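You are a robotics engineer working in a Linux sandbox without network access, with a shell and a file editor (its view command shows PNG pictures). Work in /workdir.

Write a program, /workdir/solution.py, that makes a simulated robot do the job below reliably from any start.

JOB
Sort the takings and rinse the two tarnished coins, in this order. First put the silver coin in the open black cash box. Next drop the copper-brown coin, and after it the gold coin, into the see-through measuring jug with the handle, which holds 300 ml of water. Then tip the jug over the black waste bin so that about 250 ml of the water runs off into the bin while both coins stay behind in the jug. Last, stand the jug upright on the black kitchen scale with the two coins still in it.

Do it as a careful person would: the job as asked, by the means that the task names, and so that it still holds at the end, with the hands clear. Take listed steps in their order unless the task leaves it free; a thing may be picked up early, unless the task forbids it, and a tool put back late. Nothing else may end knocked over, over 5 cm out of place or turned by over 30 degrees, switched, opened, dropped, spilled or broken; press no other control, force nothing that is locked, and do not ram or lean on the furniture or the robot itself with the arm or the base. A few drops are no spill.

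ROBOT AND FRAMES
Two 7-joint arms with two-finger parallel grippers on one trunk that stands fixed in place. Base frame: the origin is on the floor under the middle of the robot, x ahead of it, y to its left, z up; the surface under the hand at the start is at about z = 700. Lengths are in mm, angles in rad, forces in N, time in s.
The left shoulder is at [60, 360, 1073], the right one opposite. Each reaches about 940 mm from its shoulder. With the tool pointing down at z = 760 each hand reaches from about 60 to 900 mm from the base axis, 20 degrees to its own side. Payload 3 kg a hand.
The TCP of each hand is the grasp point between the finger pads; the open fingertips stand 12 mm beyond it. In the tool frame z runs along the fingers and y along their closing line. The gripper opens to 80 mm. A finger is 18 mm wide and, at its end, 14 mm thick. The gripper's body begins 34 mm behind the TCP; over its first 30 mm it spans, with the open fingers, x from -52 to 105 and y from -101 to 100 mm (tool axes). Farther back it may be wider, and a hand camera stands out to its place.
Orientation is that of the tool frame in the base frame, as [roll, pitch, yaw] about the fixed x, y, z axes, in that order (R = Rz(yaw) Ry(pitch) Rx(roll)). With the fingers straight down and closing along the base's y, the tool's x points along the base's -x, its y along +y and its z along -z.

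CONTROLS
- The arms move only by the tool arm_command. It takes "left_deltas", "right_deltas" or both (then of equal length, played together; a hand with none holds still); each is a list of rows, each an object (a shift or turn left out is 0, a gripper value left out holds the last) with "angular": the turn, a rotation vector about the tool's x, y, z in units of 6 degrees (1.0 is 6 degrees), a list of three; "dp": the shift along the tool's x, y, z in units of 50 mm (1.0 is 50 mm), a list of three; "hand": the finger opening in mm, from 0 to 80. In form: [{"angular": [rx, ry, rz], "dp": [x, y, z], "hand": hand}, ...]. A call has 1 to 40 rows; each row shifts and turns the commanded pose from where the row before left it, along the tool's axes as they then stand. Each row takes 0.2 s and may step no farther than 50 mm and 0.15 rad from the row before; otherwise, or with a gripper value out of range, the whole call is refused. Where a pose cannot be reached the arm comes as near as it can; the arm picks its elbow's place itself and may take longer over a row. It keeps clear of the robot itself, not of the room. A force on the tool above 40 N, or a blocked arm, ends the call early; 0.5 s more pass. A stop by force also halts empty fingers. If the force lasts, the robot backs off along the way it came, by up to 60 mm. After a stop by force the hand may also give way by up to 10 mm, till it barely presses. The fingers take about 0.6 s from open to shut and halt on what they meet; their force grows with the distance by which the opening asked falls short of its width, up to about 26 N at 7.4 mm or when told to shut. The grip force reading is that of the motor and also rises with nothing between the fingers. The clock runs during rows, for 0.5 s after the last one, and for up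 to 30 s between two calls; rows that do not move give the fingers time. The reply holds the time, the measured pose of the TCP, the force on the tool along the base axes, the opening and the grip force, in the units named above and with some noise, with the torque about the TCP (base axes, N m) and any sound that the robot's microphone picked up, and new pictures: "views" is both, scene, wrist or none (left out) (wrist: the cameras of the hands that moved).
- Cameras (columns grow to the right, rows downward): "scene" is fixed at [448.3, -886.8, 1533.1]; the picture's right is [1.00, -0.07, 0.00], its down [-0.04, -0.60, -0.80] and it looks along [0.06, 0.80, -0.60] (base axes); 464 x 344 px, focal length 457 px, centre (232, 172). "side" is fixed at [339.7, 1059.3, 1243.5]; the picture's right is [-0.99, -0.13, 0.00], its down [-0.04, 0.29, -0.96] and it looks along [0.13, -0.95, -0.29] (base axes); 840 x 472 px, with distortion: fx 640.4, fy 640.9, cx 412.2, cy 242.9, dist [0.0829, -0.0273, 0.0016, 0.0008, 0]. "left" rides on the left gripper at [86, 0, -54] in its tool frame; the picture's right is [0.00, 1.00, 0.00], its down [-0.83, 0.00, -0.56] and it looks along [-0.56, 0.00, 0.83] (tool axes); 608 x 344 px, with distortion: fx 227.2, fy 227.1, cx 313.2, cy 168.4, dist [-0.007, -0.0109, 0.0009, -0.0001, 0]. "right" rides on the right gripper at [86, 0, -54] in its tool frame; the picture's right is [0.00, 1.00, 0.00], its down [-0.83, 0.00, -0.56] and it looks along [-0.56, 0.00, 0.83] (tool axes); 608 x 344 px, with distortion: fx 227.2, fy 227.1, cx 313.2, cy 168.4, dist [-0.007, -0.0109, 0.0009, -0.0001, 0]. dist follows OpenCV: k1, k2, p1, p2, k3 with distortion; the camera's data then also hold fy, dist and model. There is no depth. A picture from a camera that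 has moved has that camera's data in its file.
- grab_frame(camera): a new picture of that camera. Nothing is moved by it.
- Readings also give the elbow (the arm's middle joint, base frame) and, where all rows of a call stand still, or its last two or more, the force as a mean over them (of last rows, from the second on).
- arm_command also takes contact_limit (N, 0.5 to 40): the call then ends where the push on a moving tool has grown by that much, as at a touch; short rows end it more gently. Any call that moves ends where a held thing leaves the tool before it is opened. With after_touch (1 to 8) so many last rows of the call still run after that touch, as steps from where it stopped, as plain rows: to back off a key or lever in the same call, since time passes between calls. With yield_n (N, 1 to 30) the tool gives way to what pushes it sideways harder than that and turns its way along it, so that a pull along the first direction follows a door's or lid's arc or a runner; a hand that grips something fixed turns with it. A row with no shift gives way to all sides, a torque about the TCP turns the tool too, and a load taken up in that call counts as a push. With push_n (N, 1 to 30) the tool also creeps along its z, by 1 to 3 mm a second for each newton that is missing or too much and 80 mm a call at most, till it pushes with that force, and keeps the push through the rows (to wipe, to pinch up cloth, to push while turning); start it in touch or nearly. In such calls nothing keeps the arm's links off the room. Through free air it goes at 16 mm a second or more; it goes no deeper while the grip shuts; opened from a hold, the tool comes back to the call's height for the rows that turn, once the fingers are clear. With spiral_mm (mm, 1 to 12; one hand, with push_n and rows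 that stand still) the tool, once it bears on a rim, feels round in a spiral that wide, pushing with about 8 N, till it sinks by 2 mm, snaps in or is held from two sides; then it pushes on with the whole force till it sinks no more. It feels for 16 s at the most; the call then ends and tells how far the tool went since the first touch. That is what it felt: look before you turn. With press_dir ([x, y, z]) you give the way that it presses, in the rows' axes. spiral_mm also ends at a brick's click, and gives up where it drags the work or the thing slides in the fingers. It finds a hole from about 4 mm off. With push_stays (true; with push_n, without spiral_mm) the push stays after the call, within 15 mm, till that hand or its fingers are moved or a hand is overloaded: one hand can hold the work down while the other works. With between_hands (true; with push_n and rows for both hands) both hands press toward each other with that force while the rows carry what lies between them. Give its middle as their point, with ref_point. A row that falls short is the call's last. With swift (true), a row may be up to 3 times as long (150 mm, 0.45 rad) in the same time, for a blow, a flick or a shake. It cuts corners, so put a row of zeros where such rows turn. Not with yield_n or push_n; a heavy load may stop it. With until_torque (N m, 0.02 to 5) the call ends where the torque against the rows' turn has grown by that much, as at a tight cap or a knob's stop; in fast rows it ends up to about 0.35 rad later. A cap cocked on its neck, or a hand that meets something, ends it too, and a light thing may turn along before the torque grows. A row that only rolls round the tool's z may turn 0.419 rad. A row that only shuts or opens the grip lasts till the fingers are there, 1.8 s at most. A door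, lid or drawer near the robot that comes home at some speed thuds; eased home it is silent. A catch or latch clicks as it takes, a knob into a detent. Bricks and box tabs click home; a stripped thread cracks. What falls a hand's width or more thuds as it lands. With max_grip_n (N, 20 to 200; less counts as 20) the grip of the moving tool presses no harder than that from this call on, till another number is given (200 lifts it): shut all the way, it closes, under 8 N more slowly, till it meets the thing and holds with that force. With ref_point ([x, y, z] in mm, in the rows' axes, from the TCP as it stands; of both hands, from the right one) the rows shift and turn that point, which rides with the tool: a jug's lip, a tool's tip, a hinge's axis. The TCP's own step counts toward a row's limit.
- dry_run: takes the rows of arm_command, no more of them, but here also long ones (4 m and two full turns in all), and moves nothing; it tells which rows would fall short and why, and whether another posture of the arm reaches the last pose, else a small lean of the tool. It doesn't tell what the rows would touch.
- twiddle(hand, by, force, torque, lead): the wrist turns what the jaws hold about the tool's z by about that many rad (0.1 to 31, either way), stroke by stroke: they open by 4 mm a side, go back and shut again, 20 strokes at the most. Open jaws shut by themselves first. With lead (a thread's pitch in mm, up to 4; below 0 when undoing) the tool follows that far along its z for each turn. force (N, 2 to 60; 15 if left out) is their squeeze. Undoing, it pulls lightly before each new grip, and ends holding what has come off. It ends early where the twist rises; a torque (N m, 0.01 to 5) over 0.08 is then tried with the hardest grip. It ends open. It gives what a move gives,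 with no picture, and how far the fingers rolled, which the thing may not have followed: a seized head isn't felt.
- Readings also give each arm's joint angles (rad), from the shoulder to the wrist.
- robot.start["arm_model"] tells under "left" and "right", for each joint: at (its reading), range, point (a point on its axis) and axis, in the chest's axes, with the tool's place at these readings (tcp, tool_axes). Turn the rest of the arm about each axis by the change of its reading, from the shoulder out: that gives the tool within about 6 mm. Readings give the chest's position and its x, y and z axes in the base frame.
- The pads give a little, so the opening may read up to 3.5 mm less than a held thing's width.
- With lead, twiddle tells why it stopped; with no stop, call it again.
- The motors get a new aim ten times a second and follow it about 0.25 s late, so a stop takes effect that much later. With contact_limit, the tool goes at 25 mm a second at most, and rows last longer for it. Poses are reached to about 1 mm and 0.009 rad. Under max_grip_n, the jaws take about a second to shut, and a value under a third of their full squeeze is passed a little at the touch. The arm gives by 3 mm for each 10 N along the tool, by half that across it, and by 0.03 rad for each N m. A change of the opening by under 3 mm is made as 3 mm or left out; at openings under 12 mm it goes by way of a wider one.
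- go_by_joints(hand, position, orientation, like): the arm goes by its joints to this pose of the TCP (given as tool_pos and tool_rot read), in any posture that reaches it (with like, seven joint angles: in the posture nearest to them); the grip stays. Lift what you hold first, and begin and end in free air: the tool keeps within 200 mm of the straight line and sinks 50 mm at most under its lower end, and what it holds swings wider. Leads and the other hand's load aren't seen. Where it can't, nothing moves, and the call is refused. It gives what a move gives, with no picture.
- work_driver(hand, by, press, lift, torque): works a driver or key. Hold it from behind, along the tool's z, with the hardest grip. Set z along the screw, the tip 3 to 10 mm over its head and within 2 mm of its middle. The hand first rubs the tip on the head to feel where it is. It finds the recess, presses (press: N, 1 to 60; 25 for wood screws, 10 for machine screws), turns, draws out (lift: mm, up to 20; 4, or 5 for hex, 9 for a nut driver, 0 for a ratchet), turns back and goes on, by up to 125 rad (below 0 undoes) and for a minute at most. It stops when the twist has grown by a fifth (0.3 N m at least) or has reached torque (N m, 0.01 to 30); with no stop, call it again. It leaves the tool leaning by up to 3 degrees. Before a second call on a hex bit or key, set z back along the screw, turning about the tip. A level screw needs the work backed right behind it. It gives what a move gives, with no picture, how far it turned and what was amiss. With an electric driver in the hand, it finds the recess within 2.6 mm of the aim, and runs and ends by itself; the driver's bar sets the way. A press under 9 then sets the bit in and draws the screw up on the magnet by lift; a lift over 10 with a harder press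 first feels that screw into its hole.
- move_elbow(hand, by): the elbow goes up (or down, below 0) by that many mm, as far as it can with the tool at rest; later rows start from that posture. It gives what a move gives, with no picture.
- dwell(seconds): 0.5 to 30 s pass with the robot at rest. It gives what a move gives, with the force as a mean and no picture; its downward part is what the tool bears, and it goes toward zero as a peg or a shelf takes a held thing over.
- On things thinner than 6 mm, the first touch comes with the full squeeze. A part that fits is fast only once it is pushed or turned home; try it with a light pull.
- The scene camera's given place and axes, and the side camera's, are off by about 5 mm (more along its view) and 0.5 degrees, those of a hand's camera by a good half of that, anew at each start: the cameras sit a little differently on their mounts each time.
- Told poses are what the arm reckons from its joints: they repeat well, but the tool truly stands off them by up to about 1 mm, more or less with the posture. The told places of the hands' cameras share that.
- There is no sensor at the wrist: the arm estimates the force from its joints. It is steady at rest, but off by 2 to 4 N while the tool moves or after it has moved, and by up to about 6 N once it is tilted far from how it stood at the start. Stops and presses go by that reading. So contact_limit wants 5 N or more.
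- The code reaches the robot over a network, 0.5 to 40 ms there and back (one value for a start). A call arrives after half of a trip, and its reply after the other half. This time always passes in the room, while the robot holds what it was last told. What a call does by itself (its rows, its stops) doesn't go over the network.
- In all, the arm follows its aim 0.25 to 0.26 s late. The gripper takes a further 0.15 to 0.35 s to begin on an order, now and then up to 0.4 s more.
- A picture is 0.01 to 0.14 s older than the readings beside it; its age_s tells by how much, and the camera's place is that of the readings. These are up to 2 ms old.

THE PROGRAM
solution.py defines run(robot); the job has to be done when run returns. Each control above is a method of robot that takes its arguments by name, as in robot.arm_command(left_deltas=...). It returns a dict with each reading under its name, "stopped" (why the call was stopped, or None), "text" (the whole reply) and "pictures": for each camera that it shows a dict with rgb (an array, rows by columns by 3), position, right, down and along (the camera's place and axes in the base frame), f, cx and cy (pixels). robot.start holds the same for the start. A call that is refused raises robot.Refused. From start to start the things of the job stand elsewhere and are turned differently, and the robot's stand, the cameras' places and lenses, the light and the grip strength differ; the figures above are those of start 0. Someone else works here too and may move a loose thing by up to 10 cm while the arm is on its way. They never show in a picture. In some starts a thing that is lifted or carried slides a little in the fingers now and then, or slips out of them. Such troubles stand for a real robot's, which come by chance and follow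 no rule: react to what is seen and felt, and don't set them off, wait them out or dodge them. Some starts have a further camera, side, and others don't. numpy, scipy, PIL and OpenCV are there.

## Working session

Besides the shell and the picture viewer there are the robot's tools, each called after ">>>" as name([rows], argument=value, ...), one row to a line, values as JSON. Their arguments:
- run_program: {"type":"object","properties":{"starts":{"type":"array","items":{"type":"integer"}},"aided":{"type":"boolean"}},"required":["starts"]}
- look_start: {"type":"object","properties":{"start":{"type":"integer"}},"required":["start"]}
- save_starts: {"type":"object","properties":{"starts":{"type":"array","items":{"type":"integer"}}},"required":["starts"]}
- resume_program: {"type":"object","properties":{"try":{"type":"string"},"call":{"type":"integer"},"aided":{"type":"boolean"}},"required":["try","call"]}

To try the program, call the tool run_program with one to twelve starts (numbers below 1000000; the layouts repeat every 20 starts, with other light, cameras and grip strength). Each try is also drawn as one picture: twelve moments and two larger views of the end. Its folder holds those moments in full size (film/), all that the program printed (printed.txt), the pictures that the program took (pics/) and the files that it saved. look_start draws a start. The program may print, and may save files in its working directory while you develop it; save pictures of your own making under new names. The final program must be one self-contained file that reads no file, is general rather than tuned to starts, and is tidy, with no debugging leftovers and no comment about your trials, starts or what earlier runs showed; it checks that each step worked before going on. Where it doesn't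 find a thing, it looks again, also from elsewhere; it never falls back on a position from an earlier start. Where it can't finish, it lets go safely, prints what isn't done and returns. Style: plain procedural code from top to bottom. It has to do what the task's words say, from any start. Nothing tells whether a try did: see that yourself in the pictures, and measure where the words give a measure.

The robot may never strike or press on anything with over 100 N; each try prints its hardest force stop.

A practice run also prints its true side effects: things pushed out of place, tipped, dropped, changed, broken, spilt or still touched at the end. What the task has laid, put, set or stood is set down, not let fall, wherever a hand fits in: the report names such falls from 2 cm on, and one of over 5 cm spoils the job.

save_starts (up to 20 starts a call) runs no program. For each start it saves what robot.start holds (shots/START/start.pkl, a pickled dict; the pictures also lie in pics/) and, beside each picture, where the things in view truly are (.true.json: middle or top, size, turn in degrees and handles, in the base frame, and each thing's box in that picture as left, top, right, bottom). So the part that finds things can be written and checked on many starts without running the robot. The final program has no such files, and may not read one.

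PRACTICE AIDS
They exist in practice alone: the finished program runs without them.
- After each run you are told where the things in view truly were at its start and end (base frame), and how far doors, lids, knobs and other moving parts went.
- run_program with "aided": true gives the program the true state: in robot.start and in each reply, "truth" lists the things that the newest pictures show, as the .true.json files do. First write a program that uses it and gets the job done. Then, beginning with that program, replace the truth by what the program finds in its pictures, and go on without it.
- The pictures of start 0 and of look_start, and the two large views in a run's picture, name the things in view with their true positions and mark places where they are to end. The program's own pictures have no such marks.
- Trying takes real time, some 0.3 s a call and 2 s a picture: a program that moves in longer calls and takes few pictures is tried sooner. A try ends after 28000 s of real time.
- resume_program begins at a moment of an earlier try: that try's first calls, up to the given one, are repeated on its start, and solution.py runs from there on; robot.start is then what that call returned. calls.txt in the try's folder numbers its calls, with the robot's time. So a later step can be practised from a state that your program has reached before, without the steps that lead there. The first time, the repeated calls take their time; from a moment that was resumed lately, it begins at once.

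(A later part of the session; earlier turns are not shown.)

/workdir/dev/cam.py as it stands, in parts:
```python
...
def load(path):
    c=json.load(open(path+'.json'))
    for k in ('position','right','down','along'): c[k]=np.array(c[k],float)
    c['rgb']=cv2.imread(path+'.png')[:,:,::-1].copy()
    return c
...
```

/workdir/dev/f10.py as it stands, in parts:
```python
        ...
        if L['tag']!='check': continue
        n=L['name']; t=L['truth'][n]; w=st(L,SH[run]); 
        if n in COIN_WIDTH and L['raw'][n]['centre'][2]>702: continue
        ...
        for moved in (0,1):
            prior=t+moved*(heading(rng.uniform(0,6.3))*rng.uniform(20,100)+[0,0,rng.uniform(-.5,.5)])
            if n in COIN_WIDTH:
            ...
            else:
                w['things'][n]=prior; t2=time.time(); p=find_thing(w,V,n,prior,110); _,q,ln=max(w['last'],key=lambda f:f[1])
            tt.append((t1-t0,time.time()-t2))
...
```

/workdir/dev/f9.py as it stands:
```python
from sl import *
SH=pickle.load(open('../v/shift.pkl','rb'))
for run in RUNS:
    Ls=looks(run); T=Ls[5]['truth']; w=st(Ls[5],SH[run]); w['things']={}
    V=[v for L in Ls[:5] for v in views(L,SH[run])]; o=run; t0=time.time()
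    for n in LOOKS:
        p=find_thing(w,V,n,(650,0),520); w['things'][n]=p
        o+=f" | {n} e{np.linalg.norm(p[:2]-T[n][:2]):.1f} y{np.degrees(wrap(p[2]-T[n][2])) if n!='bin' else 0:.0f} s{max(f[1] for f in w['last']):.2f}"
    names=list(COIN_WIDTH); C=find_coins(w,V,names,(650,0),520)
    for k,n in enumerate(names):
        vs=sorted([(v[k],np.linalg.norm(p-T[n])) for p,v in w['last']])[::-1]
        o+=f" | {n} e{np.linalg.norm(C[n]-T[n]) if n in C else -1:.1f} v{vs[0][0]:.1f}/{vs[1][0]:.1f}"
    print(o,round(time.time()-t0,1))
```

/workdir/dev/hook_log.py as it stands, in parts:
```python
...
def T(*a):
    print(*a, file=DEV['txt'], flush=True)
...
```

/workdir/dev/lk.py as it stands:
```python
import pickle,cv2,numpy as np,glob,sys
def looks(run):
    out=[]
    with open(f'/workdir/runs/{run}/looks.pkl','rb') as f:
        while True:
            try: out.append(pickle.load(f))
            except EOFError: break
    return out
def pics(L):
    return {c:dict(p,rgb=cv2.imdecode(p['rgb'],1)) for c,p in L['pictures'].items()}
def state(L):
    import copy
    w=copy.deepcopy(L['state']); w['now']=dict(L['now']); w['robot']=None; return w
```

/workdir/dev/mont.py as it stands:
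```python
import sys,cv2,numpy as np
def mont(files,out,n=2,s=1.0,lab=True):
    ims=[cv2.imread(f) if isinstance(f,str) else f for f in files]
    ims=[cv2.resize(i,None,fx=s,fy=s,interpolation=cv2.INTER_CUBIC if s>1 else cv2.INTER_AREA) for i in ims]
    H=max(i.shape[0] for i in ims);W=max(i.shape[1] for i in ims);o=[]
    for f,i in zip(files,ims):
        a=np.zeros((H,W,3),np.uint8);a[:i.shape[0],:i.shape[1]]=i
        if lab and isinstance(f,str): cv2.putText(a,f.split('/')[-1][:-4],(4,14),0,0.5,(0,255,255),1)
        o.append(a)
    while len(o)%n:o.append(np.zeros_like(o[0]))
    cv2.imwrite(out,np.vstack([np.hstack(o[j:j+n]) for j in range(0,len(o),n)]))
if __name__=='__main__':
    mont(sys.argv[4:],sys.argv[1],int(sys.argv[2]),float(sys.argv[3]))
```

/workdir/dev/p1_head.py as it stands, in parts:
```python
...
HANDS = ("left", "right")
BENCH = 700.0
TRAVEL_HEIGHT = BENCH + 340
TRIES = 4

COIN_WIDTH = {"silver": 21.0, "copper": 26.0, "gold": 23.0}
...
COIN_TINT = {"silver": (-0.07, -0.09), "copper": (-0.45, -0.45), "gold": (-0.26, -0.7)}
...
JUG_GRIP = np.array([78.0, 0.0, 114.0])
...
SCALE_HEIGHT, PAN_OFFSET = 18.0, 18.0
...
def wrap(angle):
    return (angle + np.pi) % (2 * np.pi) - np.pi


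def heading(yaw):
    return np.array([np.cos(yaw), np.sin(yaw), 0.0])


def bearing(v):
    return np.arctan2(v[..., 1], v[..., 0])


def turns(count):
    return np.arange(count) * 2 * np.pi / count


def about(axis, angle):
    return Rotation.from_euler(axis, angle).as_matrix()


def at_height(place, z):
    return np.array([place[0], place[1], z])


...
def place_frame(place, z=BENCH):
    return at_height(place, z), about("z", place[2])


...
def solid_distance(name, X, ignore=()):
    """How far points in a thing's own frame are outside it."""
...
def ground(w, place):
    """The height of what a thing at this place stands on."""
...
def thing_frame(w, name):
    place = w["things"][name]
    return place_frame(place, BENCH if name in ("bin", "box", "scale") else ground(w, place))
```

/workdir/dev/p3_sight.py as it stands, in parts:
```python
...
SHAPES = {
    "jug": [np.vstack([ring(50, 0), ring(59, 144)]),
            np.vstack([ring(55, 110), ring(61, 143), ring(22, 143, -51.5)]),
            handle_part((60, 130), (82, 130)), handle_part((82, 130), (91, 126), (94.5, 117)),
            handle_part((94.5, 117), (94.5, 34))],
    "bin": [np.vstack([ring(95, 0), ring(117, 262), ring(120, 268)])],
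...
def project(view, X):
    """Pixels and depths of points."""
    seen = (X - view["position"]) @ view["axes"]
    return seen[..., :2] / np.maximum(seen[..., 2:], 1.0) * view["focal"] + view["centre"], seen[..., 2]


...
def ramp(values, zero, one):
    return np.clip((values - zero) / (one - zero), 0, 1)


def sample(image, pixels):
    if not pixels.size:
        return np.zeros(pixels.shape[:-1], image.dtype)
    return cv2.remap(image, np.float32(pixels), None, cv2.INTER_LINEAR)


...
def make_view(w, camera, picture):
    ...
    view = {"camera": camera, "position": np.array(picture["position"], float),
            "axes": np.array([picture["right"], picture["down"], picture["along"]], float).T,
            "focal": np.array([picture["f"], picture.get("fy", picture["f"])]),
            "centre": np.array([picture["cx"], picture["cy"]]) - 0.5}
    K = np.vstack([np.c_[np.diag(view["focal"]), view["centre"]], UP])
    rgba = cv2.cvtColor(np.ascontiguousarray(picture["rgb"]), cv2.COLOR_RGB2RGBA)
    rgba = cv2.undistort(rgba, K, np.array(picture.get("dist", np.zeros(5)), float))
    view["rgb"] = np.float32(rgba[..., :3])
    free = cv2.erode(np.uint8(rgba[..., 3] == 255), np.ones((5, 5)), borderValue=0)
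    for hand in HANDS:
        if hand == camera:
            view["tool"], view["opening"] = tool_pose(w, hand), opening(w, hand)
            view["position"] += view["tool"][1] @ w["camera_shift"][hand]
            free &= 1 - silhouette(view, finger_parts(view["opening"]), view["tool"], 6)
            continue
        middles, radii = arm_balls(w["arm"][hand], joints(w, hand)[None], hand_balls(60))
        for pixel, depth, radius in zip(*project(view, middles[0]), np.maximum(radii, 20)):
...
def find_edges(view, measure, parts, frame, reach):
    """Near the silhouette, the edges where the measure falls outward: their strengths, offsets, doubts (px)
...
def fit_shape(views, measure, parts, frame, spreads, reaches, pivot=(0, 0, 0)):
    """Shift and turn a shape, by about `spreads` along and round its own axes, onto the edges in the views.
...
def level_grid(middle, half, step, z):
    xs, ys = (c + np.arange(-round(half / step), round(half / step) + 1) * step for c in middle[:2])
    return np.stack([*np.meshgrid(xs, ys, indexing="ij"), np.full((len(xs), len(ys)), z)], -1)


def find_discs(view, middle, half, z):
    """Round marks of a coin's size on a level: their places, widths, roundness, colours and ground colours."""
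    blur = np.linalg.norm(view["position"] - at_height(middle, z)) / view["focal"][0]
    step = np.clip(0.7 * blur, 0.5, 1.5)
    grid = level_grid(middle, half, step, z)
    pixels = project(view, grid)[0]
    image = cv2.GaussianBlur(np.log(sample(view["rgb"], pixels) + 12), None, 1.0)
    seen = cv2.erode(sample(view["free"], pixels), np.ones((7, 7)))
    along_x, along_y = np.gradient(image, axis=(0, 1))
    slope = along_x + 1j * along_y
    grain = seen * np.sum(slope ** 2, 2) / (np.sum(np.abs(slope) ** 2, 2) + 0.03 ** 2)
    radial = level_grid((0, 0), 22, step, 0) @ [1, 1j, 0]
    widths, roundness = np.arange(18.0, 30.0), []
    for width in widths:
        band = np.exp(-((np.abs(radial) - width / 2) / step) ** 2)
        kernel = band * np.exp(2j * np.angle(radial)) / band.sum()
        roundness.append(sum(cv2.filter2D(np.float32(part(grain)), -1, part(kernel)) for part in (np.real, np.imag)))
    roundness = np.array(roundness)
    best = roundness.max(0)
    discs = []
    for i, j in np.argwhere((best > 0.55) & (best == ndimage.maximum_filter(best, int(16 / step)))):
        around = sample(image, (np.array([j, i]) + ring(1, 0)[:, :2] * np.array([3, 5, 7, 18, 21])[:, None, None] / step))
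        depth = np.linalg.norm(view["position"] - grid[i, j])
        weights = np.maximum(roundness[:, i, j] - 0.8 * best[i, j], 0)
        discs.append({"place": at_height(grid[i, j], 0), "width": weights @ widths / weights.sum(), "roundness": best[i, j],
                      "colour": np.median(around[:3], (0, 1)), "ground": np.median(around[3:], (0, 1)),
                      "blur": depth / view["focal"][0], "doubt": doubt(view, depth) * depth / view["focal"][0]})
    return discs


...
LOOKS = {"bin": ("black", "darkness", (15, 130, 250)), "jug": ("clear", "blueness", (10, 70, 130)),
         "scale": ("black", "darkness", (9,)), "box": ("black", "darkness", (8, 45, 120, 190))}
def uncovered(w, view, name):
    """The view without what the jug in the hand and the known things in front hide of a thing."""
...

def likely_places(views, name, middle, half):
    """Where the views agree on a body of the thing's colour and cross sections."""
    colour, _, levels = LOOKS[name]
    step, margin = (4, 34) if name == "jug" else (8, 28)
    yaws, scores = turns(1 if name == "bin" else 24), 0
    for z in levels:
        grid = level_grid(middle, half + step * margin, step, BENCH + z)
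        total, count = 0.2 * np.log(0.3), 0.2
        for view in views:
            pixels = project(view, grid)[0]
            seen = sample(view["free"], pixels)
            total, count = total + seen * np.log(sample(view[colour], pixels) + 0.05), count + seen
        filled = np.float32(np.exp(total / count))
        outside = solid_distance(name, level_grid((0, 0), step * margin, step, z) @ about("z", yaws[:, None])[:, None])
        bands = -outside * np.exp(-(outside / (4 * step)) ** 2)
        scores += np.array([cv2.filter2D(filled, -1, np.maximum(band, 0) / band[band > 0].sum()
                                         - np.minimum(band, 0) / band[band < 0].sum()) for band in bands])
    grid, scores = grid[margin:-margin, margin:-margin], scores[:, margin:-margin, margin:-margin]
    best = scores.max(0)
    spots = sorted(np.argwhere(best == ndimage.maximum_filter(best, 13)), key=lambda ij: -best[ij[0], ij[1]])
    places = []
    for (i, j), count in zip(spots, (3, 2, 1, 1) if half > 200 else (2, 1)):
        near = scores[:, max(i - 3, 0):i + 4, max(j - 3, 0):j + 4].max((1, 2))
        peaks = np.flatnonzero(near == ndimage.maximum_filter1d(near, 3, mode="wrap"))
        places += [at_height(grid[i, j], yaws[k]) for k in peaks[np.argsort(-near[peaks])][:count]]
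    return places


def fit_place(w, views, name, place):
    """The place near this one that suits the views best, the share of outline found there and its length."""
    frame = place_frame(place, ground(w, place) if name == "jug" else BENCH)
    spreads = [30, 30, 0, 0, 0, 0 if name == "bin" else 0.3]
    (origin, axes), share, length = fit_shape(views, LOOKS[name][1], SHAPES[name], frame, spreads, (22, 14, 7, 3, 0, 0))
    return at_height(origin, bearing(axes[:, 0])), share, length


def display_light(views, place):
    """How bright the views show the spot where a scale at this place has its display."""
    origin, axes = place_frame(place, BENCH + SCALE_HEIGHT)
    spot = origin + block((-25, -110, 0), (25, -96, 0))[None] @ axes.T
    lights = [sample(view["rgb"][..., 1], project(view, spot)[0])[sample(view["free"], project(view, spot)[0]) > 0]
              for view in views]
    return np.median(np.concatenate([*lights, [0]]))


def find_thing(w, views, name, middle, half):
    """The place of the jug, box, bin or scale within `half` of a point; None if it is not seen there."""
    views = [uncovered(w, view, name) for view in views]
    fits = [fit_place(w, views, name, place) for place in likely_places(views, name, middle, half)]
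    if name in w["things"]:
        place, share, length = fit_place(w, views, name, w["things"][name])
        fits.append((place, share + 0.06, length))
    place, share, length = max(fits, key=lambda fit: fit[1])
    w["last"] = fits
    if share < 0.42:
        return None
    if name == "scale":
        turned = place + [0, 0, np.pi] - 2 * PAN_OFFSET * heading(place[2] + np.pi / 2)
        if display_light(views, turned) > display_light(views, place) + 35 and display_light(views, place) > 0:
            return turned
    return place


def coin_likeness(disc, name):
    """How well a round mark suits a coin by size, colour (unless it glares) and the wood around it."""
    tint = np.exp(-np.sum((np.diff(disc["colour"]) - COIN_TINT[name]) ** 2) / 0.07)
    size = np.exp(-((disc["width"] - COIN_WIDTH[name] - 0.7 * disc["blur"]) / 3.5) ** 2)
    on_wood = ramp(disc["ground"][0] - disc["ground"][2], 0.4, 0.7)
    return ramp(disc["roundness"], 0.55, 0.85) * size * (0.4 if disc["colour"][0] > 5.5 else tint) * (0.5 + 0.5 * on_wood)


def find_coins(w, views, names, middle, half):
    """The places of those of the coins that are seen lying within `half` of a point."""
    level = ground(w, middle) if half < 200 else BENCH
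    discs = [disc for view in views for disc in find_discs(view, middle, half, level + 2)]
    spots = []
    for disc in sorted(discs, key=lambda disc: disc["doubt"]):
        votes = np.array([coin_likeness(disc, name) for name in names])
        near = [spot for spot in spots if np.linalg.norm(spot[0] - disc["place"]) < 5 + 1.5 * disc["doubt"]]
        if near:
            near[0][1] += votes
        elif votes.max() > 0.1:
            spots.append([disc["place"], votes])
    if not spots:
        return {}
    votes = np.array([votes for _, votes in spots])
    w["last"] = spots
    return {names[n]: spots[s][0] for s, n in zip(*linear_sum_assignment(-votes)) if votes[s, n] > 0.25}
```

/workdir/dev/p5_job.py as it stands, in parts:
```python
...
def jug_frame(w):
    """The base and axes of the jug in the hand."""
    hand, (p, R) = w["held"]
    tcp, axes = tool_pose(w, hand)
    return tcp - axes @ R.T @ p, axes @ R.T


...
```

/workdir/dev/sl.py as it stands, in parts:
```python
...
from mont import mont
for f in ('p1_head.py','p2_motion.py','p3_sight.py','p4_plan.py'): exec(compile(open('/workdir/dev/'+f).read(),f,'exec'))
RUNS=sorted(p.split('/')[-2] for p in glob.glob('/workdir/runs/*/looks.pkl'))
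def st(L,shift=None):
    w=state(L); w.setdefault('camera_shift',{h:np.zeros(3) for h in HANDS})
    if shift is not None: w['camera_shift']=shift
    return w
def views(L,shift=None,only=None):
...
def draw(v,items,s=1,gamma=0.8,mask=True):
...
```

```bash
cd /workdir/dev; python3 - <<'E'
s=open('p3_sight.py').read()
a=s.index('def find_thing'); b=s.index('def coin_likeness')
s=s[:a]+'''def turned_jug(w, views, place):
    """This place with the yaw at which the views show the jug's spout and handle best."""
    def support(yaw):
        frame = place_frame(at_height(place, yaw), ground(w, place))
        return sum(find_edges(view, "blueness", SHAPES["jug"], frame, 5)[0].sum() for view in views)

    return at_height(place, max(turns(30), key=support))


def find_thing(w, views, name, middle, half):
    """The place of the jug, box, bin or scale within `half` of a point; None if it is not seen there."""
    views = [uncovered(w, view, name) for view in views]
    fits = [fit_place(w, views, name, place) for place in likely_places(views, name, middle, half)]
    if name == "jug":
        fits.append(fit_place(w, views, name, turned_jug(w, views, max(fits, key=lambda fit: fit[1])[0])))
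    if name in w["things"]:
        place, share, length = fit_place(w, views, name, w["things"][name])
        fits.append((place, share + 0.04, length))
    place, share, length = max(fits, key=lambda fit: fit[1])
    w["last"] = fits
    if share < 0.42:
        return None
    if name == "scale":
        turned = place + [0, 0, np.pi] - 2 * PAN_OFFSET * heading(place[2] + np.pi / 2)
        if display_light(views, turned) > display_light(views, place) + 35 and display_light(views, place) > 0:
            return turned
    return place


def find_bench(views):
    """The outline of the bench's wooden top."""
    grid = level_grid(SEARCH_MIDDLE, SEARCH_HALF + 200, 8, BENCH)
    wood, seen = (sum(sample(view["free"] * view[key], project(view, grid)[0]) for view in views)
                  for key in ("wood", "free"))
    return cv2.convexHull(np.float32(grid[ndimage.binary_opening(wood > 0.7 * seen + 0.5, iterations=2), :2]))


def inside_bench(w, point):
    return cv2.pointPolygonTest(w["bench"], (float(point[0]), float(point[1])), True)


'''+s[b:]
s=s.replace("(0.5 + 0.5 * on_wood)","(0.3 + 0.7 * on_wood)")
s=s.replace('''"ground": np.median(around[3:], (0, 1)),''','''"warmth": np.percentile(around[3:] @ [1, 0, -1], 65),''')
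s=s.replace('''ramp(disc["ground"][0] - disc["ground"][2], 0.4, 0.7)''','''ramp(disc["warmth"], 0.45, 0.75)''')
s=s.replace('''        elif votes.max() > 0.1:''','''        elif votes.max() > 0.1 and inside_bench(w, disc["place"]) > -12 and ground(w, disc["place"]) == level:''')
s=s.replace("if votes[s, n] > 0.25}","if votes[s, n] > 0.2}")
s=s.replace('''    for (i, j), count in zip(spots, (3, 2, 1, 1) if half > 200 else (2, 1)):''','''    for i, j in spots[:4 if half > 200 else 2]:''').replace("[:count]]",'''[:1 + (name == "box")]]''')
open('p3_sight.py','w').write(s)
s=open('p1_head.py').read()
s=s.replace('TRIES = 4\n','SEARCH_MIDDLE, SEARCH_HALF = (650.0, 0.0), 520.0\nTRIES = 4\n')
open('p1_head.py','w').write(s)
s=open('sl.py').read()
s=s.replace("'p4_plan.py'):","'p4_plan.py','p5_job.py'):")
open('sl.py','w').write(s)
s=open('f9.py').read()
s=s.replace("names=list(COIN_WIDTH);","w['bench']=BE[run]=find_bench(V); o+=' edge %.0f'%min(inside_bench(w,T[n]) for n in COIN_WIDTH); names=list(COIN_WIDTH);").replace("for run in RUNS:","BE={}\nfor run in RUNS:")
s=s.replace('''v{vs[0][0]:.1f}/{vs[1][0]:.1f}"''','''v{max(a for a,d in vs if d<15):.1f}/{max([a for a,d in vs if d>=15]):.1f}"''')
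s=s.replace("    print(o,","    fs=[(v.max(),p) for p,v in w['last'] if min(np.linalg.norm(p-T[n]) for n in names)>25]; o+=' false %.1f %s'%max(fs+[(0,0)],key=lambda x:x[0])\n    print(o[o.index('edge'):],")
s+="pickle.dump(BE,open('../v/bench.pkl','wb'))\n"
open('f9.py','w').write(s)
s=open('f10.py').read()
s=s.replace("w=st(L,SH[run]); ","w=st(L,SH[run]); w['bench']=pickle.load(open('../v/bench.pkl','rb'))[run]")
open('f10.py','w').write(s)
E
python3 f9.py; python3 f10.py
```

```text
edge 4 | silver e4.5 v1.6/1.1 | copper e5.0 v1.8/1.0 | gold e1.6 v2.7/0.7 false 1.1 [735.5 466.5   0. ] 6.1
edge 22 | silver e2.0 v2.2/0.7 | copper e1.6 v1.8/0.9 | gold e1.0 v5.4/0.7 false 0.9 [ 848.  -343.5    0. ] 6.2
edge 18 | silver e1.8 v1.2/0.5 | copper e1.1 v0.9/0.4 | gold e1.8 v1.9/1.1 false 0.4 [689.  469.5   0. ] 6.4
edge 18 | silver e0.5 v3.6/1.1 | copper e0.5 v3.4/0.9 | gold e3.2 v4.2/2.0 false 0.9 [767. 417.   0.] 5.9
edge 9 | silver e3.2 v5.1/0.9 | copper e2.9 v1.4/0.8 | gold e3.9 v5.4/0.5 false 0.8 [ 930.5 -262.5    0. ] 6.3
edge 19 | silver e1.5 v2.7/0.6 | copper e3.0 v1.2/1.1 | gold e0.7 v6.0/2.4 false 0.9 [ 891.5 -220.5    0. ] 5.8
edge 10 | silver e5.4 v3.5/0.4 | copper e4.1 v1.5/0.8 | gold e5.1 v6.2/1.3 false 0.7 [ 891.5 -223.5    0. ] 5.9
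edge 9 | silver e1.8 v3.8/0.3 | copper e2.9 v1.6/1.4 | gold e1.8 v5.8/1.1 false 1.4 [ 927.5 -259.5    0. ] 5.9
edge 22 | silver e0.7 v1.7/1.0 | copper e2.5 v1.4/0.8 | gold e2.9 v5.0/0.9 false 0.7 [ 845.  -340.5    0. ] 6.0
edge 13 | silver e2.7 v3.2/1.3 | copper e1.5 v3.5/0.7 | gold e1.8 v4.4/2.0 false 1.3 [785. 471.   0.] 6.2
edge 21 | silver e3.9 v1.1/0.6 | copper e1.1 v0.8/1.0 | gold e3.6 v5.4/1.1 false 0.7 [ 848.  -340.5    0. ] 5.9
edge 18 | silver e0.5 v1.2/1.1 | copper e1.8 v1.3/0.7 | gold e1.1 v4.7/1.0 false 0.6 [ 810.5 -280.5    0. ] 5.9
edge 16 | silver e2.5 v3.2/1.1 | copper e2.1 v1.4/0.9 | gold e1.0 v5.0/0.7 false 0.7 [ 849.5 -345.     0. ] 5.8
edge 23 | silver e3.5 v3.4/0.4 | copper e3.0 v1.3/0.9 | gold e2.2 v6.2/0.6 false 0.7 [1121. -126.    0.] 6.0
edge 11 | silver e0.7 v4.3/0.4 | copper e1.5 v1.6/0.9 | gold e1.1 v6.0/0.7 false 0.6 [ 930.5 -334.5    0. ] 6.0
008_start0 6 ('jug', '', 1) e4.2 y147 q0.61 len800
009_start1 6 ('jug', '', 1) e999.0 y0 q0.39 len1248
009_start1 9 ('box', '', 1) e999.0 y0 q0.41 len1212
009_start1 35 ('scale', 'held', 1) e35.8 y180 q0.71 len608
009_start10 6 ('jug', '', 1) e2.1 y15 q0.69 len1168
009_start10 35 ('scale', 'held', 1) e28.9 y179 q0.50 len496
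009_start13 10 ('jug', '', 0) e1.2 y7 q0.73 len1256
009_start13 10 ('jug', '', 1) e0.9 y167 q0.68 len900
009_start13 14 ('jug', '', 0) e1.3 y7 q0.74 len1232
009_start13 14 ('jug', '', 1) e1.4 y7 q0.70 len1236
009_start13 17 ('jug', '', 0) e1.2 y6 q0.73 len1264
009_start13 17 ('jug', '', 1) e1.1 y7 q0.69 len1264
009_start13 20 ('jug', '', 0) e1.3 y7 q0.74 len1240
009_start13 20 ('jug', '', 1) e1.2 y7 q0.69 len1264
009_start13 23 ('jug', '', 0) e1.1 y7 q0.73 len1252
009_start13 23 ('jug', '', 1) e1.0 y167 q0.68 len888
009_start13 26 ('jug', '', 0) e1.3 y7 q0.73 len1240
009_start13 26 ('jug', '', 1) e1.1 y8 q0.69 len1244
009_start13 29 ('jug', '', 0) e1.4 y7 q0.73 len1256
009_start13 29 ('jug', '', 1) e1.2 y8 q0.68 len1268
009_start2 6 ('jug', '', 1) e2.4 y129 q0.60 len1020
009_start3 30 ('bin', 'held', 1) e14.2 y0 q0.62 len556
009_start3 39 ('scale', 'held', 1) e36.7 y179 q0.65 len584
009_start4 6 ('jug', '', 1) e2.4 y144 q0.56 len576
009_start4 12 ('jug', '', 0) e10.6 y0 q0.61 len452
009_start4 12 ('jug', '', 1) e10.4 y1 q0.60 len464
009_start4 28 ('bin', 'held', 0) e14.8 y0 q0.59 len588
009_start4 30 ('bin', 'held', 0) e14.5 y0 q0.82 len464
009_start4 30 ('bin', 'held', 1) e15.2 y0 q0.78 len460
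009_start4 36 ('jug', '', 1) e999.0 y0 q0.41 len1236
010_start22 6 ('jug', '', 1) e0.6 y8 q0.72 len908
010_start22 11 ('box', '', 1) e1.3 y180 q0.68 len1400
010_start22 34 ('bin', 'held', 1) e29.0 y0 q0.63 len464
010_start25 9 ('box', '', 1) e44.9 y176 q0.50 len1272
010_start25 10 ('box', '', 1) e30.0 y178 q0.56 len1136
010_start25 36 ('jug', '', 1) e8.5 y165 q0.44 len1328
010_start26 6 ('jug', '', 0) e1.5 y6 q0.74 len1196
010_start26 6 ('jug', '', 1) e1.5 y7 q0.70 len1208
010_start26 18 ('jug', '', 1) e0.9 y38 q0.71 len744
010_start26 24 ('jug', '', 1) e1.6 y13 q0.74 len828
010_start27 6 ('jug', '', 1) e1.6 y33 q0.64 len828
010_start27 9 ('box', '', 1) e54.7 y89 q0.57 len756
010_start27 10 ('box', '', 1) e41.1 y89 q0.49 len752
010_start27 35 ('scale', 'held', 1) e35.6 y178 q0.68 len656
010_start27 36 ('jug', '', 1) e2.4 y177 q0.55 len1252
010_start31 12 ('box', '', 1) e6.1 y178 q0.58 len812
010_start32 6 ('jug', '', 1) e1.7 y146 q0.61 len1044
010_start32 9 ('box', '', 1) e999.0 y0 q0.42 len832
010_start32 10 ('box', '', 1) e999.0 y0 q0.40 len540
010_start32 12 ('jug', '', 1) e1.9 y55 q0.70 len764
010_start32 28 ('bin', 'held', 1) e15.4 y0 q0.74 len696
010_start36 6 ('jug', '', 1) e0.6 y80 q0.62 len660
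010_start36 18 ('jug', '', 1) e2.3 y89 q0.76 len408
('bin', 'held', 0) 24 e [ 4.85  8.46 14.76] yaw [0. 0. 0.] q [0.55 0.63 0.74] len [408.  430.4 568. ]
('bin', 'held', 1) 24 e [ 4.95 14.89 28.99] yaw [0. 0. 0.] q [0.51 0.62 0.71] len [408.  432.8 550. ]
('box', '', 0) 30 e [2.75 5.09 6.23] yaw [0.2  0.67 2.53] q [0.7  0.73 0.8 ] len [532. 566. 860.]
('box', '', 1) 30 e [  3.49 149.09 999.  ] yaw [  0.37 176.16 179.85] q [0.4  0.49 0.7 ] len [496.  565.6 840. ]
('copper', '', 0) 24 e [0.82 2.38 2.74] yaw [0. 0. 0.] q [0.24 0.65 0.9 ] len [0. 0. 0.]
('copper', '', 1) 24 e [0.83 2.45 2.9 ] yaw [0. 0. 0.] q [0.24 0.67 0.9 ] len [0. 0. 0.]
('gold', '', 0) 26 e [0.91 1.46 2.03] yaw [0. 0. 0.] q [0.55 0.78 0.94] len [0. 0. 0.]
('gold', '', 1) 26 e [0.81 1.51 1.93] yaw [0. 0. 0.] q [0.55 0.78 0.94] len [0. 0. 0.]
('jug', '', 0) 142 e [ 1.22  2.94 10.65] yaw [0.97 3.14 7.2 ] q [0.56 0.63 0.73] len [ 388.   648.4 1146. ]
('jug', '', 1) 142 e [  1.2    3.08 999.  ] yaw [  1.18  12.1  177.04] q [0.39 0.59 0.69] len [ 408.   696.4 1144. ]
('scale', 'held', 0) 13 e [3.53 6.32 7.14] yaw [0.39 2.1  2.21] q [0.53 0.62 0.73] len [376.  486.4 592. ]
('scale', 'held', 1) 13 e [ 5.04 35.75 36.68] yaw [  1.   179.15 179.79] q [0.5  0.58 0.69] len [392.  486.4 592. ]
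('silver', '', 0) 32 e [0.65 1.55 2.04] yaw [0. 0. 0.] q [0.53 0.78 0.85] len [0. 0. 0.]
('silver', '', 1) 32 e [0.7  1.45 2.11] yaw [0. 0. 0.] q [0.52 0.78 0.87] len [0. 0. 0.]
[0.03 0.3 ] [0.06 0.55]
```

```bash
cd /workdir/dev; python3 - <<'E'
s=open('p3_sight.py').read()
a=s.index('def likely_places'); b=s.index('def display_light')
s=s[:a]+'''def likely_places(views, name, middle, half):
    """Where the views agree best on a body of the thing's colour and cross sections."""
    colour, _, levels = LOOKS[name]
    step, margin = (4, 34) if name == "jug" else (8, 28)
    yaws, scores = turns(1 if name == "bin" else 24), 0
    for z in levels:
        grid = level_grid(middle, half + step * margin, step, BENCH + z)
        total, count = 0.2 * np.log(0.3), 0.2
        for view in views:
            pixels = project(view, grid)[0]
            seen = sample(view["free"], pixels)
            total, count = total + seen * np.log(sample(view[colour], pixels) + 0.05), count + seen
        filled = np.float32(np.exp(total / count))
        outside = solid_distance(name, level_grid((0, 0), step * margin, step, z) @ about("z", yaws[:, None])[:, None])
        bands = -outside * np.exp(-(outside / (4 * step)) ** 2)
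        scores += np.array([cv2.filter2D(filled, -1, np.maximum(band, 0) / band[band > 0].sum()
                                         - np.minimum(band, 0) / band[band < 0].sum()) for band in bands])
    grid, scores = grid[margin:-margin, margin:-margin], scores[:, margin:-margin, margin:-margin]
    peaks = scores == ndimage.maximum_filter(scores, (24 if name == "jug" else 7, 11, 11), mode=("wrap", "nearest", "nearest"))
    return [at_height(grid[i, j], yaws[k]) for k, i, j in np.argwhere(peaks)[np.argsort(-scores[peaks])[:LOOKS_TRIED[name]]]]


def fit_place(w, views, name, place):
    """The place near this one that suits the views best: (evidence for it, share of its outline found, place)."""
    frame = place_frame(place, ground(w, place) if name == "jug" else BENCH)
    spreads = [30, 30, 0, 0, 0, 0 if name == "bin" else 0.3]
    (origin, axes), share, length = fit_shape(views, LOOKS[name][1], SHAPES[name], frame, spreads, (30, 20, 12, 5, 0, 0))
    return (share - 0.3) * length, share, at_height(origin, bearing(axes[:, 0]))


'''.replace('LOOKS_TRIED[name]','8 if name == "box" else 3')+s[b:]
a=s.index('def find_thing'); b=s.index('def find_bench')
s=s[:a]+'''def find_thing(w, views, name, middle, half):
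    """The place of the jug, box, bin or scale within `half` of a point; None if it is not seen there."""
    views = [uncovered(w, view, name) for view in views]
    guesses, known = likely_places(views, name, middle, half), w["things"].get(name)
    if known is not None:
        guesses += [known, at_height(guesses[0], known[2])]
    fits = [fit_place(w, views, name, place) for place in guesses]
    if name == "jug":
        fits.append(fit_place(w, views, name, turned_jug(w, views, max(fits, key=lambda fit: fit[0])[2])))
    _, share, place = max(fits, key=lambda fit: fit[0] * (1.15 if known is not None and moved_by(known, fit[2]) < 25 else 1))
    w["last"] = _, share
    if share < 0.45:
        return None
    if name == "scale":
        ways = place, place + [0, 0, np.pi] - 2 * PAN_OFFSET * heading(place[2] + np.pi / 2)
        if known is not None:
            return max(ways, key=lambda way: np.cos(way[2] - known[2]))
        return max(ways, key=lambda way: display_light(views, way))
    return place


'''+s[b:]
s=s.replace('''def display_light(''','''def moved_by(old, new):
    return np.linalg.norm(new[:2] - old[:2]) + 40 * abs(wrap(new[2] - old[2]))


def display_light(''')
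a=s.index('def coin_likeness')
s=s[:a]+'''def coin_likeness(disc, name):
    """How well a round mark suits a coin by its size and colour; glare pales the colour or wipes it out."""
    tints = np.outer(np.linspace(0.55, 1.1, 6), COIN_TINT[name])
    tint = np.exp(-np.sum((np.diff(disc["colour"]) - tints) ** 2, 1).min() / 0.035)
    size = np.exp(-((disc["width"] - COIN_WIDTH[name] - 0.7 * disc["blur"]) / 3.5) ** 2)
    return ramp(disc["roundness"], 0.55, 0.85) * size * (0.5 if disc["colour"][0] > 5.5 else tint)


def find_coins(w, views, names, middle, half):
    """The places of those of the coins that are seen lying within `half` of a point, on its level."""
    level = ground(w, middle) if half < SEARCH_HALF else BENCH
    views = [uncovered(w, view, "coin") if level == BENCH else view for view in views]
    found = [find_discs(view, middle, half, level + 2) for view in views]
    places, votes = [], []
    for place in (disc["place"] for disc in sorted(sum(found, []), key=lambda disc: disc["doubt"])):
        if inside_bench(w, place) < -12 or ground(w, place) != level or any(moved_by(place, p) < 20 for p in places):
            continue
        places.append(place)
        votes.append(np.zeros(len(names)))
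        for view, discs in zip(views, found):
            near = [disc for disc in discs if moved_by(place, disc["place"]) < 5 + 1.5 * disc["doubt"]]
            pixel, depth = project(view, at_height(place, level)[None, None])
            weight = np.clip(2.5 * view["focal"][0] / max(depth[0, 0], 1), 0.5, 2.0)
            if near:
                on_wood = 0.4 + 0.6 * ramp(near[0]["warmth"], 0.45, 0.75)
                votes[-1] += [weight * on_wood * coin_likeness(near[0], name) for name in names]
            else:
                votes[-1] -= 0.25 * weight * sample(view["free"], pixel)[0, 0]
    votes = np.reshape(votes, (len(places), len(names)))
    w["last"] = list(zip(places, votes))
    return {names[n]: places[p] for p, n in zip(*linear_sum_assignment(-np.maximum(votes, 0))) if votes[p, n] > 0.45}
'''
open('p3_sight.py','w').write(s)
s=open('f9.py').read()
s=s.replace("s{max(f[1] for f in w['last']):.2f}","s{w['last'][1]:.2f}").replace("print(o[o.index('edge'):],","print(''.join(x for x in o.split('|')[1:5] if float(x.split()[1][1:])>6 or abs(int(x.split()[2][1:]))>3),o[o.index('edge'):],")
open('f9.py','w').write(s)
s=open('f10.py').read()
s=s.replace("_,q,ln=max(w['last'],key=lambda f:f[1])","ln,q=w['last']").replace("rng.uniform(-.5,.5)","rng.uniform(-.3,.3)").replace("or ye>6","or ye>9").replace("len{ln}","ev{ln:.0f}")
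open('f10.py','w').write(s)
E
python3 f9.py > ../v/o1.txt & python3 f10.py; wait; cat ../v/o1.txt
```

```text
009_start3 30 ('bin', 'held', 0) e10.3 y0 q0.65 ev196
009_start3 30 ('bin', 'held', 1) e14.6 y0 q0.62 ev180
009_start4 12 ('jug', '', 0) e10.7 y1 q0.57 ev121
009_start4 12 ('jug', '', 1) e10.6 y1 q0.57 ev122
009_start4 30 ('bin', 'held', 0) e14.7 y0 q0.79 ev225
009_start4 30 ('bin', 'held', 1) e15.0 y0 q0.78 ev223
010_start22 9 ('box', '', 1) e1.2 y180 q0.71 ev580
010_start22 11 ('box', '', 1) e1.3 y180 q0.68 ev554
010_start22 12 ('box', '', 1) e6.3 y178 q0.56 ev329
010_start22 34 ('bin', 'held', 0) e30.7 y0 q0.63 ev156
010_start22 34 ('bin', 'held', 1) e31.0 y0 q0.63 ev154
010_start27 9 ('box', '', 1) e57.1 y90 q0.60 ev215
010_start27 10 ('box', '', 1) e64.6 y90 q0.57 ev246
010_start31 9 ('box', '', 1) e2.1 y180 q0.65 ev413
010_start31 11 ('box', '', 0) e2.0 y180 q0.66 ev413
010_start31 11 ('box', '', 1) e2.0 y180 q0.66 ev415
010_start31 13 ('box', '', 1) e2.5 y180 q0.66 ev425
010_start31 15 ('box', '', 1) e2.5 y180 q0.65 ev408
010_start32 6 ('jug', '', 1) e1.7 y147 q0.61 ev321
010_start32 10 ('box', '', 1) e23.0 y0 q0.54 ev287
010_start32 28 ('bin', 'held', 1) e11.0 y0 q0.67 ev260
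010_start36 6 ('jug', '', 1) e0.7 y80 q0.62 ev208
('bin', 'held', 0) 24 e [ 4.97  9.86 30.67] yaw [0. 0. 0.] q [0.5 0.6 0.7] len [ 87.34 151.84 235.33]
('bin', 'held', 1) 24 e [ 4.93 13.54 30.96] yaw [0. 0. 0.] q [0.51 0.61 0.7 ] len [ 90.58 152.4  236.51]
('box', '', 0) 30 e [2.77 5.62 6.22] yaw [  0.21   1.63 179.78] q [0.61 0.68 0.76] len [158.64 217.99 428.94]
('box', '', 1) 30 e [ 2.77  8.86 64.61] yaw [  1.19 179.81 179.9 ] q [0.46 0.53 0.69] len [ 90.59 139.97 419.84]
('copper', '', 0) 24 e [0.82 2.38 2.74] yaw [0. 0. 0.] q [1.26 1.59 1.8 ] len [0. 0. 0.]
('copper', '', 1) 24 e [0.83 2.45 2.9 ] yaw [0. 0. 0.] q [1.32 1.55 1.79] len [0. 0. 0.]
('gold', '', 0) 26 e [0.91 1.46 2.03] yaw [0. 0. 0.] q [1.59 1.77 1.9 ] len [0. 0. 0.]
('gold', '', 1) 26 e [0.81 1.51 1.93] yaw [0. 0. 0.] q [1.64 1.74 1.89] len [0. 0. 0.]
('jug', '', 0) 142 e [ 1.22  2.95 10.67] yaw [0.99 3.28 7.66] q [0.53 0.59 0.69] len [111.75 280.56 417.24]
('jug', '', 1) 142 e [ 1.22  2.93 10.61] yaw [  1.07   4.29 146.93] q [0.53 0.59 0.69] len [110.62 288.38 414.94]
('scale', 'held', 0) 13 e [3.54 6.29 7.11] yaw [0.38 1.97 2.16] q [0.49 0.59 0.7 ] len [ 92.85 121.98 245.5 ]
('scale', 'held', 1) 13 e [3.54 6.29 7.09] yaw [0.38 1.58 2.13] q [0.48 0.59 0.71] len [ 92.   123.36 247.61]
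('silver', '', 0) 32 e [0.65 1.55 2.04] yaw [0. 0. 0.] q [0.99 1.56 1.74] len [0. 0. 0.]
('silver', '', 1) 32 e [0.7  1.45 2.11] yaw [0. 0. 0.] q [0.97 1.58 1.76] len [0. 0. 0.]
[0.04 0.37] [0.08 0.84]
 box e6.3 y-1 s0.68 edge 4  edge 4 | silver e4.5 v1.9/1.5 | copper e5.0 v1.7/0.4 | gold e1.6 v2.7/0.9 false 1.5 [735.5 466.5   0. ] 6.5
 edge 22 | silver e2.0 v2.2/0.9 | copper e1.6 v1.8/0.5 | gold e1.0 v5.5/0.7 false 0.3 [1083.5 -237.     0. ] 6.3
 edge 18 | silver e1.8 v1.5/0.5 | copper e1.1 v0.9/0.3 | gold e1.8 v2.5/1.3 false 0.5 [735.5 496.5   0. ] 6.0
 box e7.2 y0 s0.66 edge 18  edge 18 | silver e0.5 v4.3/1.4 | copper e0.5 v4.2/0.6 | gold e3.2 v4.9/2.2 false 0.9 [791. 471.   0.] 6.4
 edge 9 | silver e3.2 v4.5/0.4 | copper e2.9 v1.1/0.3 | gold e3.9 v5.6/0.9 false 0.0 0 6.5
 edge 19 | silver e1.5 v3.7/0.8 | copper e3.0 v1.5/0.7 | gold e0.7 v5.8/3.2 false 0.3 [1124.  -130.5    0. ] 7.8
 scale e6.2 y-0 s0.75  edge 10 | silver e5.4 v3.2/0.4 | copper e4.1 v1.6/0.3 | gold e5.1 v5.8/1.1 false 0.2 [1122.5 -132.     0. ] 6.2
 edge 9 | silver e1.8 v2.7/0.1 | copper e2.9 v0.8/0.5 | gold e1.8 v5.2/0.9 false 0.5 [1152.5 -162.     0. ] 6.2
 edge 22 | silver e0.7 v1.8/1.2 | copper e2.5 v1.5/0.6 | gold e2.9 v5.1/1.0 false 0.4 [1055.  333.    0.] 6.5
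 edge 13 | silver e2.7 v3.8/1.0 | copper e1.5 v3.6/0.4 | gold e1.8 v4.9/1.9 false 0.9 [785. 471.   0.] 6.9
 edge 21 | silver e3.9 v1.4/0.7 | copper e1.1 v1.0/0.7 | gold e3.6 v5.5/1.3 false 0.1 [1085. -240.    0.] 10.6
 edge 18 | silver e0.5 v1.4/1.5 | copper e1.8 v1.3/0.5 | gold e1.1 v4.7/1.2 false 0.3 [1071.5  321.     0. ] 7.2
 edge 16 | silver e0.7 v2.7/1.4 | copper e2.1 v1.5/0.7 | gold e1.0 v5.2/1.2 false 0.3 [1088.  -238.5    0. ] 6.3
 edge 23 | silver e3.5 v2.8/0.4 | copper e3.0 v1.0/0.4 | gold e2.2 v6.2/0.7 false 0.5 [1121. -126.    0.] 6.4
 edge 11 | silver e0.7 v4.8/0.4 | copper e1.5 v1.6/0.5 | gold e1.1 v5.9/1.3 false 0.4 [1155.5 -232.5    0. ] 6.3
```

```bash
cd /workdir/dev; python3 - <<'E'
s=open('p3_sight.py').read()
s=s.replace('''    _, share, place = max(fits, key=lambda fit: fit[0] * (1.15 if known is not None and moved_by(known, fit[2]) < 25 else 1))
''','''    if known is not None:
        fits = [(evidence * (0.8 + 0.2 * np.cos(place[2] - known[2])) / (1 + moved_by(known, place) / 800), share, place)
                for evidence, share, place in fits]
    _, share, place = max(fits, key=lambda fit: fit[0])
''')
s=s.replace('''on_wood = 0.4 + 0.6 * ramp(near[0]["warmth"], 0.45, 0.75)''','''on_wood = max(0.4 if half < SEARCH_HALF else 0.15, ramp(near[0]["warmth"], 0.45, 0.75))''')
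s=s.replace('''    free = cv2.erode(np.uint8(rgba''','''    if camera == "scene":
        shift, turn = w["scene_error"]
        view["position"], view["axes"] = view["position"] + shift, turn @ view["axes"]
    free = cv2.erode(np.uint8(rgba''')
s+='''

def true_up_scene_camera(w, view):
    """Correct the scene camera's place and axes by the black things, as the hands' cameras found them."""
    frames = {name: thing_frame(w, name) for name in ("bin", "box", "scale")}
    parts = [origin - view["position"] + part @ axes.T for name, (origin, axes) in frames.items() for part in SHAPES[name]]
    (origin, axes), share, _ = fit_shape([view], "darkness", parts, (view["position"], np.eye(3)),
                                         [8, 8, 8, 0.01, 0.01, 0.01], (15, 8, 4, 0, 0))
    w["last"] = share
    if share > 0.4:
        shift, turn = w["scene_error"]
        w["scene_error"] = shift + axes.T @ (view["position"] - origin), axes.T @ turn
'''
open('p3_sight.py','w').write(s)
s=open('sl.py').read()
s=s.replace("    if shift is not None: w['camera_shift']=shift\n","    w.setdefault('scene_error',(np.zeros(3),np.eye(3)))\n    if shift is not None: w['camera_shift']=shift; w['scene_error']=shift.get('scene',w['scene_error'])\n")
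open('sl.py','w').write(s)
E
cat > f11.py <<'E'
from sl import *
SH=pickle.load(open('../v/shift.pkl','rb'))
for run in RUNS:
    Ls=looks(run); T=Ls[5]['truth']; SH[run].pop('scene',None); w=st(Ls[5],SH[run]); w['things']={}
    V=[v for L in Ls[:5] for v in views(L,SH[run],only=HANDS)]
    for n in LOOKS: w['things'][n]=fit_place(w,[uncovered(w,v,n) for v in V],n,T[n])[2]
    v=views(Ls[0],SH[run],only=['scene'])[0]
    e0=[np.linalg.norm((fit_place(w,[v],n,T[n])[2]-T[n])[:2]) for n in LOOKS]
    true_up_scene_camera(w,v); SH[run]['scene']=w['scene_error']
    v=views(Ls[0],SH[run],only=['scene'])[0]
    e1=[np.linalg.norm((fit_place(w,[v],n,T[n])[2]-T[n])[:2]) for n in LOOKS]
    print(run,'%.2f'%w['last'],np.round(e0),np.round(e1))
pickle.dump(SH,open('../v/shift.pkl','wb'))
E
python3 f11.py
cat > f12.py <<'E'
from sl import *
SH=pickle.load(open('../v/shift.pkl','rb')); A=[]; ims=[]
for run in RUNS:
    Ls=looks(run); o=run; fr_rel=None
    for i,L in enumerate(Ls):
        if L['tag']!='grip': continue
        w=st(L,SH[run]); v=views(L,SH[run])[0]; t=L['raw']['jug']; f0=jug_frame(w)
        fr,sh,n=fit_shape([v],'blueness',SHAPES['jug'],f0,[3,6,10,0.12,0.07,0.12],(16,12,8,5,3,1,0,0),JUG_GRIP)
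        ce=fr[0]+fr[1]@[14.2,0,72.5]-t['centre']; c0=f0[0]+f0[1]@[14.2,0,72.5]-t['centre']
        tl=lambda R:np.degrees(np.arccos(min(1,R[2,2])))
        A.append(np.r_[ce@fr[1],tl(fr[1])-t['tilt'],c0@fr[1],tl(f0[1])-t['tilt'],sh,t['tilt']])
        o+=f" [{np.linalg.norm(ce):.0f}/{np.linalg.norm(c0):.0f} t{tl(fr[1])-t['tilt']:.1f}/{tl(f0[1])-t['tilt']:.0f} s{sh*100:.0f}]"
        if (run,i) in(('010_start27',26),('010_start27',33)) or (np.linalg.norm(ce)>6 and len(ims)<6): ims.append(draw(v,[(SHAPES['jug'],f0,(0,0,255)),(SHAPES['jug'],fr,(0,255,0))],1.0,1,False))
    print(o)
A=np.array(A)
for m in(A[:,-1]<20,A[:,-1]>20): print(np.median(A[m],0),A[m].std(0))
mont(ims,'../v/a.png',3,1)
E
python3 f12.py
```

```text
008_start0 0.88 [5. 2. 4. 7.] [3. 2. 2. 6.]
009_start1 0.84 [10. 13. 14. 10.] [1. 6. 4. 5.]
009_start10 0.82 [5. 3. 1. 4.] [2. 4. 1. 2.]
009_start13 0.86 [ 4.  7.  6. 10.] [2. 4. 3. 7.]
009_start2 0.89 [10. 12.  9. 14.] [2. 5. 2. 5.]
009_start3 0.85 [7. 2. 4. 7.] [4. 4. 2. 4.]
009_start4 0.85 [13. 17. 16.  7.] [2. 5. 3. 5.]
010_start22 0.86 [ 9. 11. 10. 11.] [1. 6. 2. 2.]
010_start25 0.73 [6. 6. 4. 6.] [4. 5. 4. 5.]
010_start26 0.87 [ 8. 10. 10. 10.] [2. 2. 2. 3.]
010_start27 0.85 [11.  9.  6. 11.] [5. 4. 2. 4.]
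010_start29 0.87 [13. 13.  9. 13.] [3. 3. 2. 4.]
010_start31 0.89 [ 6. 11.  8. 11.] [3. 6. 1. 5.]
010_start32 0.88 [10.  7.  7.  6.] [3. 4. 0. 6.]
010_start36 0.88 [ 6. 12.  9.  9.] [1. 6. 3. 4.]
008_start0 [4/4 t-0.5/-2 s64] [4/4 t-0.6/-2 s57] [5/5 t-0.8/-2 s65] [5/5 t-0.8/-2 s60] [4/5 t-0.8/-2 s52] [5/5 t-0.8/-2 s46] [4/5 t0.0/-2 s68]
009_start1 [5/5 t0.4/-2 s57] [6/5 t0.7/-2 s57] [7/4 t-1.9/-2 s52] [2/5 t-0.2/-2 s47] [3/4 t-1.0/-2 s46] [3/4 t-2.1/-2 s45] [5/5 t-0.2/-2 s57]
009_start10 [5/6 t0.3/-2 s71] [5/6 t-0.6/-3 s57] [6/7 t-1.5/-3 s64] [6/6 t-1.2/-3 s59] [6/6 t-1.2/-3 s52] [6/6 t-0.6/-3 s42] [5/6 t-0.8/-3 s57]
009_start13
009_start2
009_start3 [5/5 t0.0/-2 s67] [3/6 t0.4/-2 s60] [1/5 t-1.3/-2 s51] [5/12 t0.1/-4 s48] [4/12 t-0.3/-3 s44] [5/12 t-1.0/-3 s43] [7/13 t0.0/-4 s54] [7/13 t0.5/-4 s54] [8/14 t0.4/-4 s49] [16/28 t0.3/-5 s40]
009_start4 [4/3 t1.5/-1 s66] [1/3 t0.1/-1 s53] [11/3 t-0.2/-2 s53] [10/3 t-0.6/-2 s46] [3/3 t-0.5/-2 s50] [2/4 t0.6/-1 s52] [3/4 t0.3/-2 s59]
010_start22 [5/12 t0.2/-3 s72] [2/12 t0.3/-4 s55] [3/12 t0.2/-4 s45] [4/12 t-0.1/-4 s52] [3/11 t-0.5/-4 s47] [4/11 t-1.0/-4 s50] [5/18 t-0.7/-4 s61] [2/2 t0.7/-1 s56] [4/1 t0.3/-1 s57]
010_start25 [4/1 t0.1/0 s68] [4/2 t3.0/0 s54] [3/2 t0.2/0 s54] [3/3 t0.2/-0 s50] [2/2 t1.0/0 s47] [2/2 t0.6/-0 s45] [5/2 t0.9/-0 s53]
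010_start26 [4/1 t-0.8/-1 s70] [4/11 t0.1/-4 s54] [4/11 t-0.2/-4 s62] [4/11 t-0.2/-4 s55] [5/11 t0.0/-4 s48] [5/11 t-0.3/-4 s43] [8/16 t1.2/-3 s53]
010_start27 [4/6 t-0.2/-2 s57] [2/6 t1.3/-3 s58] [11/7 t-1.6/-4 s49] [7/6 t-1.2/-4 s45] [3/6 t-0.9/-4 s44] [3/7 t-1.2/-4 s42] [4/6 t-0.8/-3 s52]
010_start29 [4/1 t0.5/0 s70] [4/2 t1.1/-0 s56] [3/1 t0.1/-0 s54] [3/2 t1.0/0 s53] [2/2 t0.3/0 s52] [2/2 t-0.3/-0 s51] [4/3 t0.8/0 s59]
010_start31
010_start32 [4/6 t0.5/-2 s67] [3/7 t0.6/-3 s50] [8/6 t0.1/-2 s42] [4/6 t-0.2/-3 s53] [4/7 t-0.7/-3 s47] [5/7 t-0.6/-3 s51] [5/6 t0.2/-3 s54]
010_start36 [35/54 t7.9/0 s36] [1/2 t0.5/0 s60] [4/2 t-0.9/-1 s61] [6/3 t-0.8/-1 s61] [4/2 t-0.0/-1 s59] [5/3 t-1.2/-1 s47] [5/2 t-0.9/-1 s38] [6/6 t-0.5/-3 s68] [4/1 t-0.5/-1 s66] [4/4 t-0.7/-2 s57]
[-0.01 -0.05  3.75  0.26 -2.95  0.04  4.36 -1.75  0.57  2.  ] [2.25 1.88 5.19 1.35 3.38 1.13 8.56 1.33 0.07 1.39]
[ 0.75  0.47  3.01 -0.56 -2.87 -0.24  4.19 -2.37  0.5  69.  ] [ 0.8   1.38  4.31  0.69  0.85  0.5   3.61  1.38  0.06 12.23]
```

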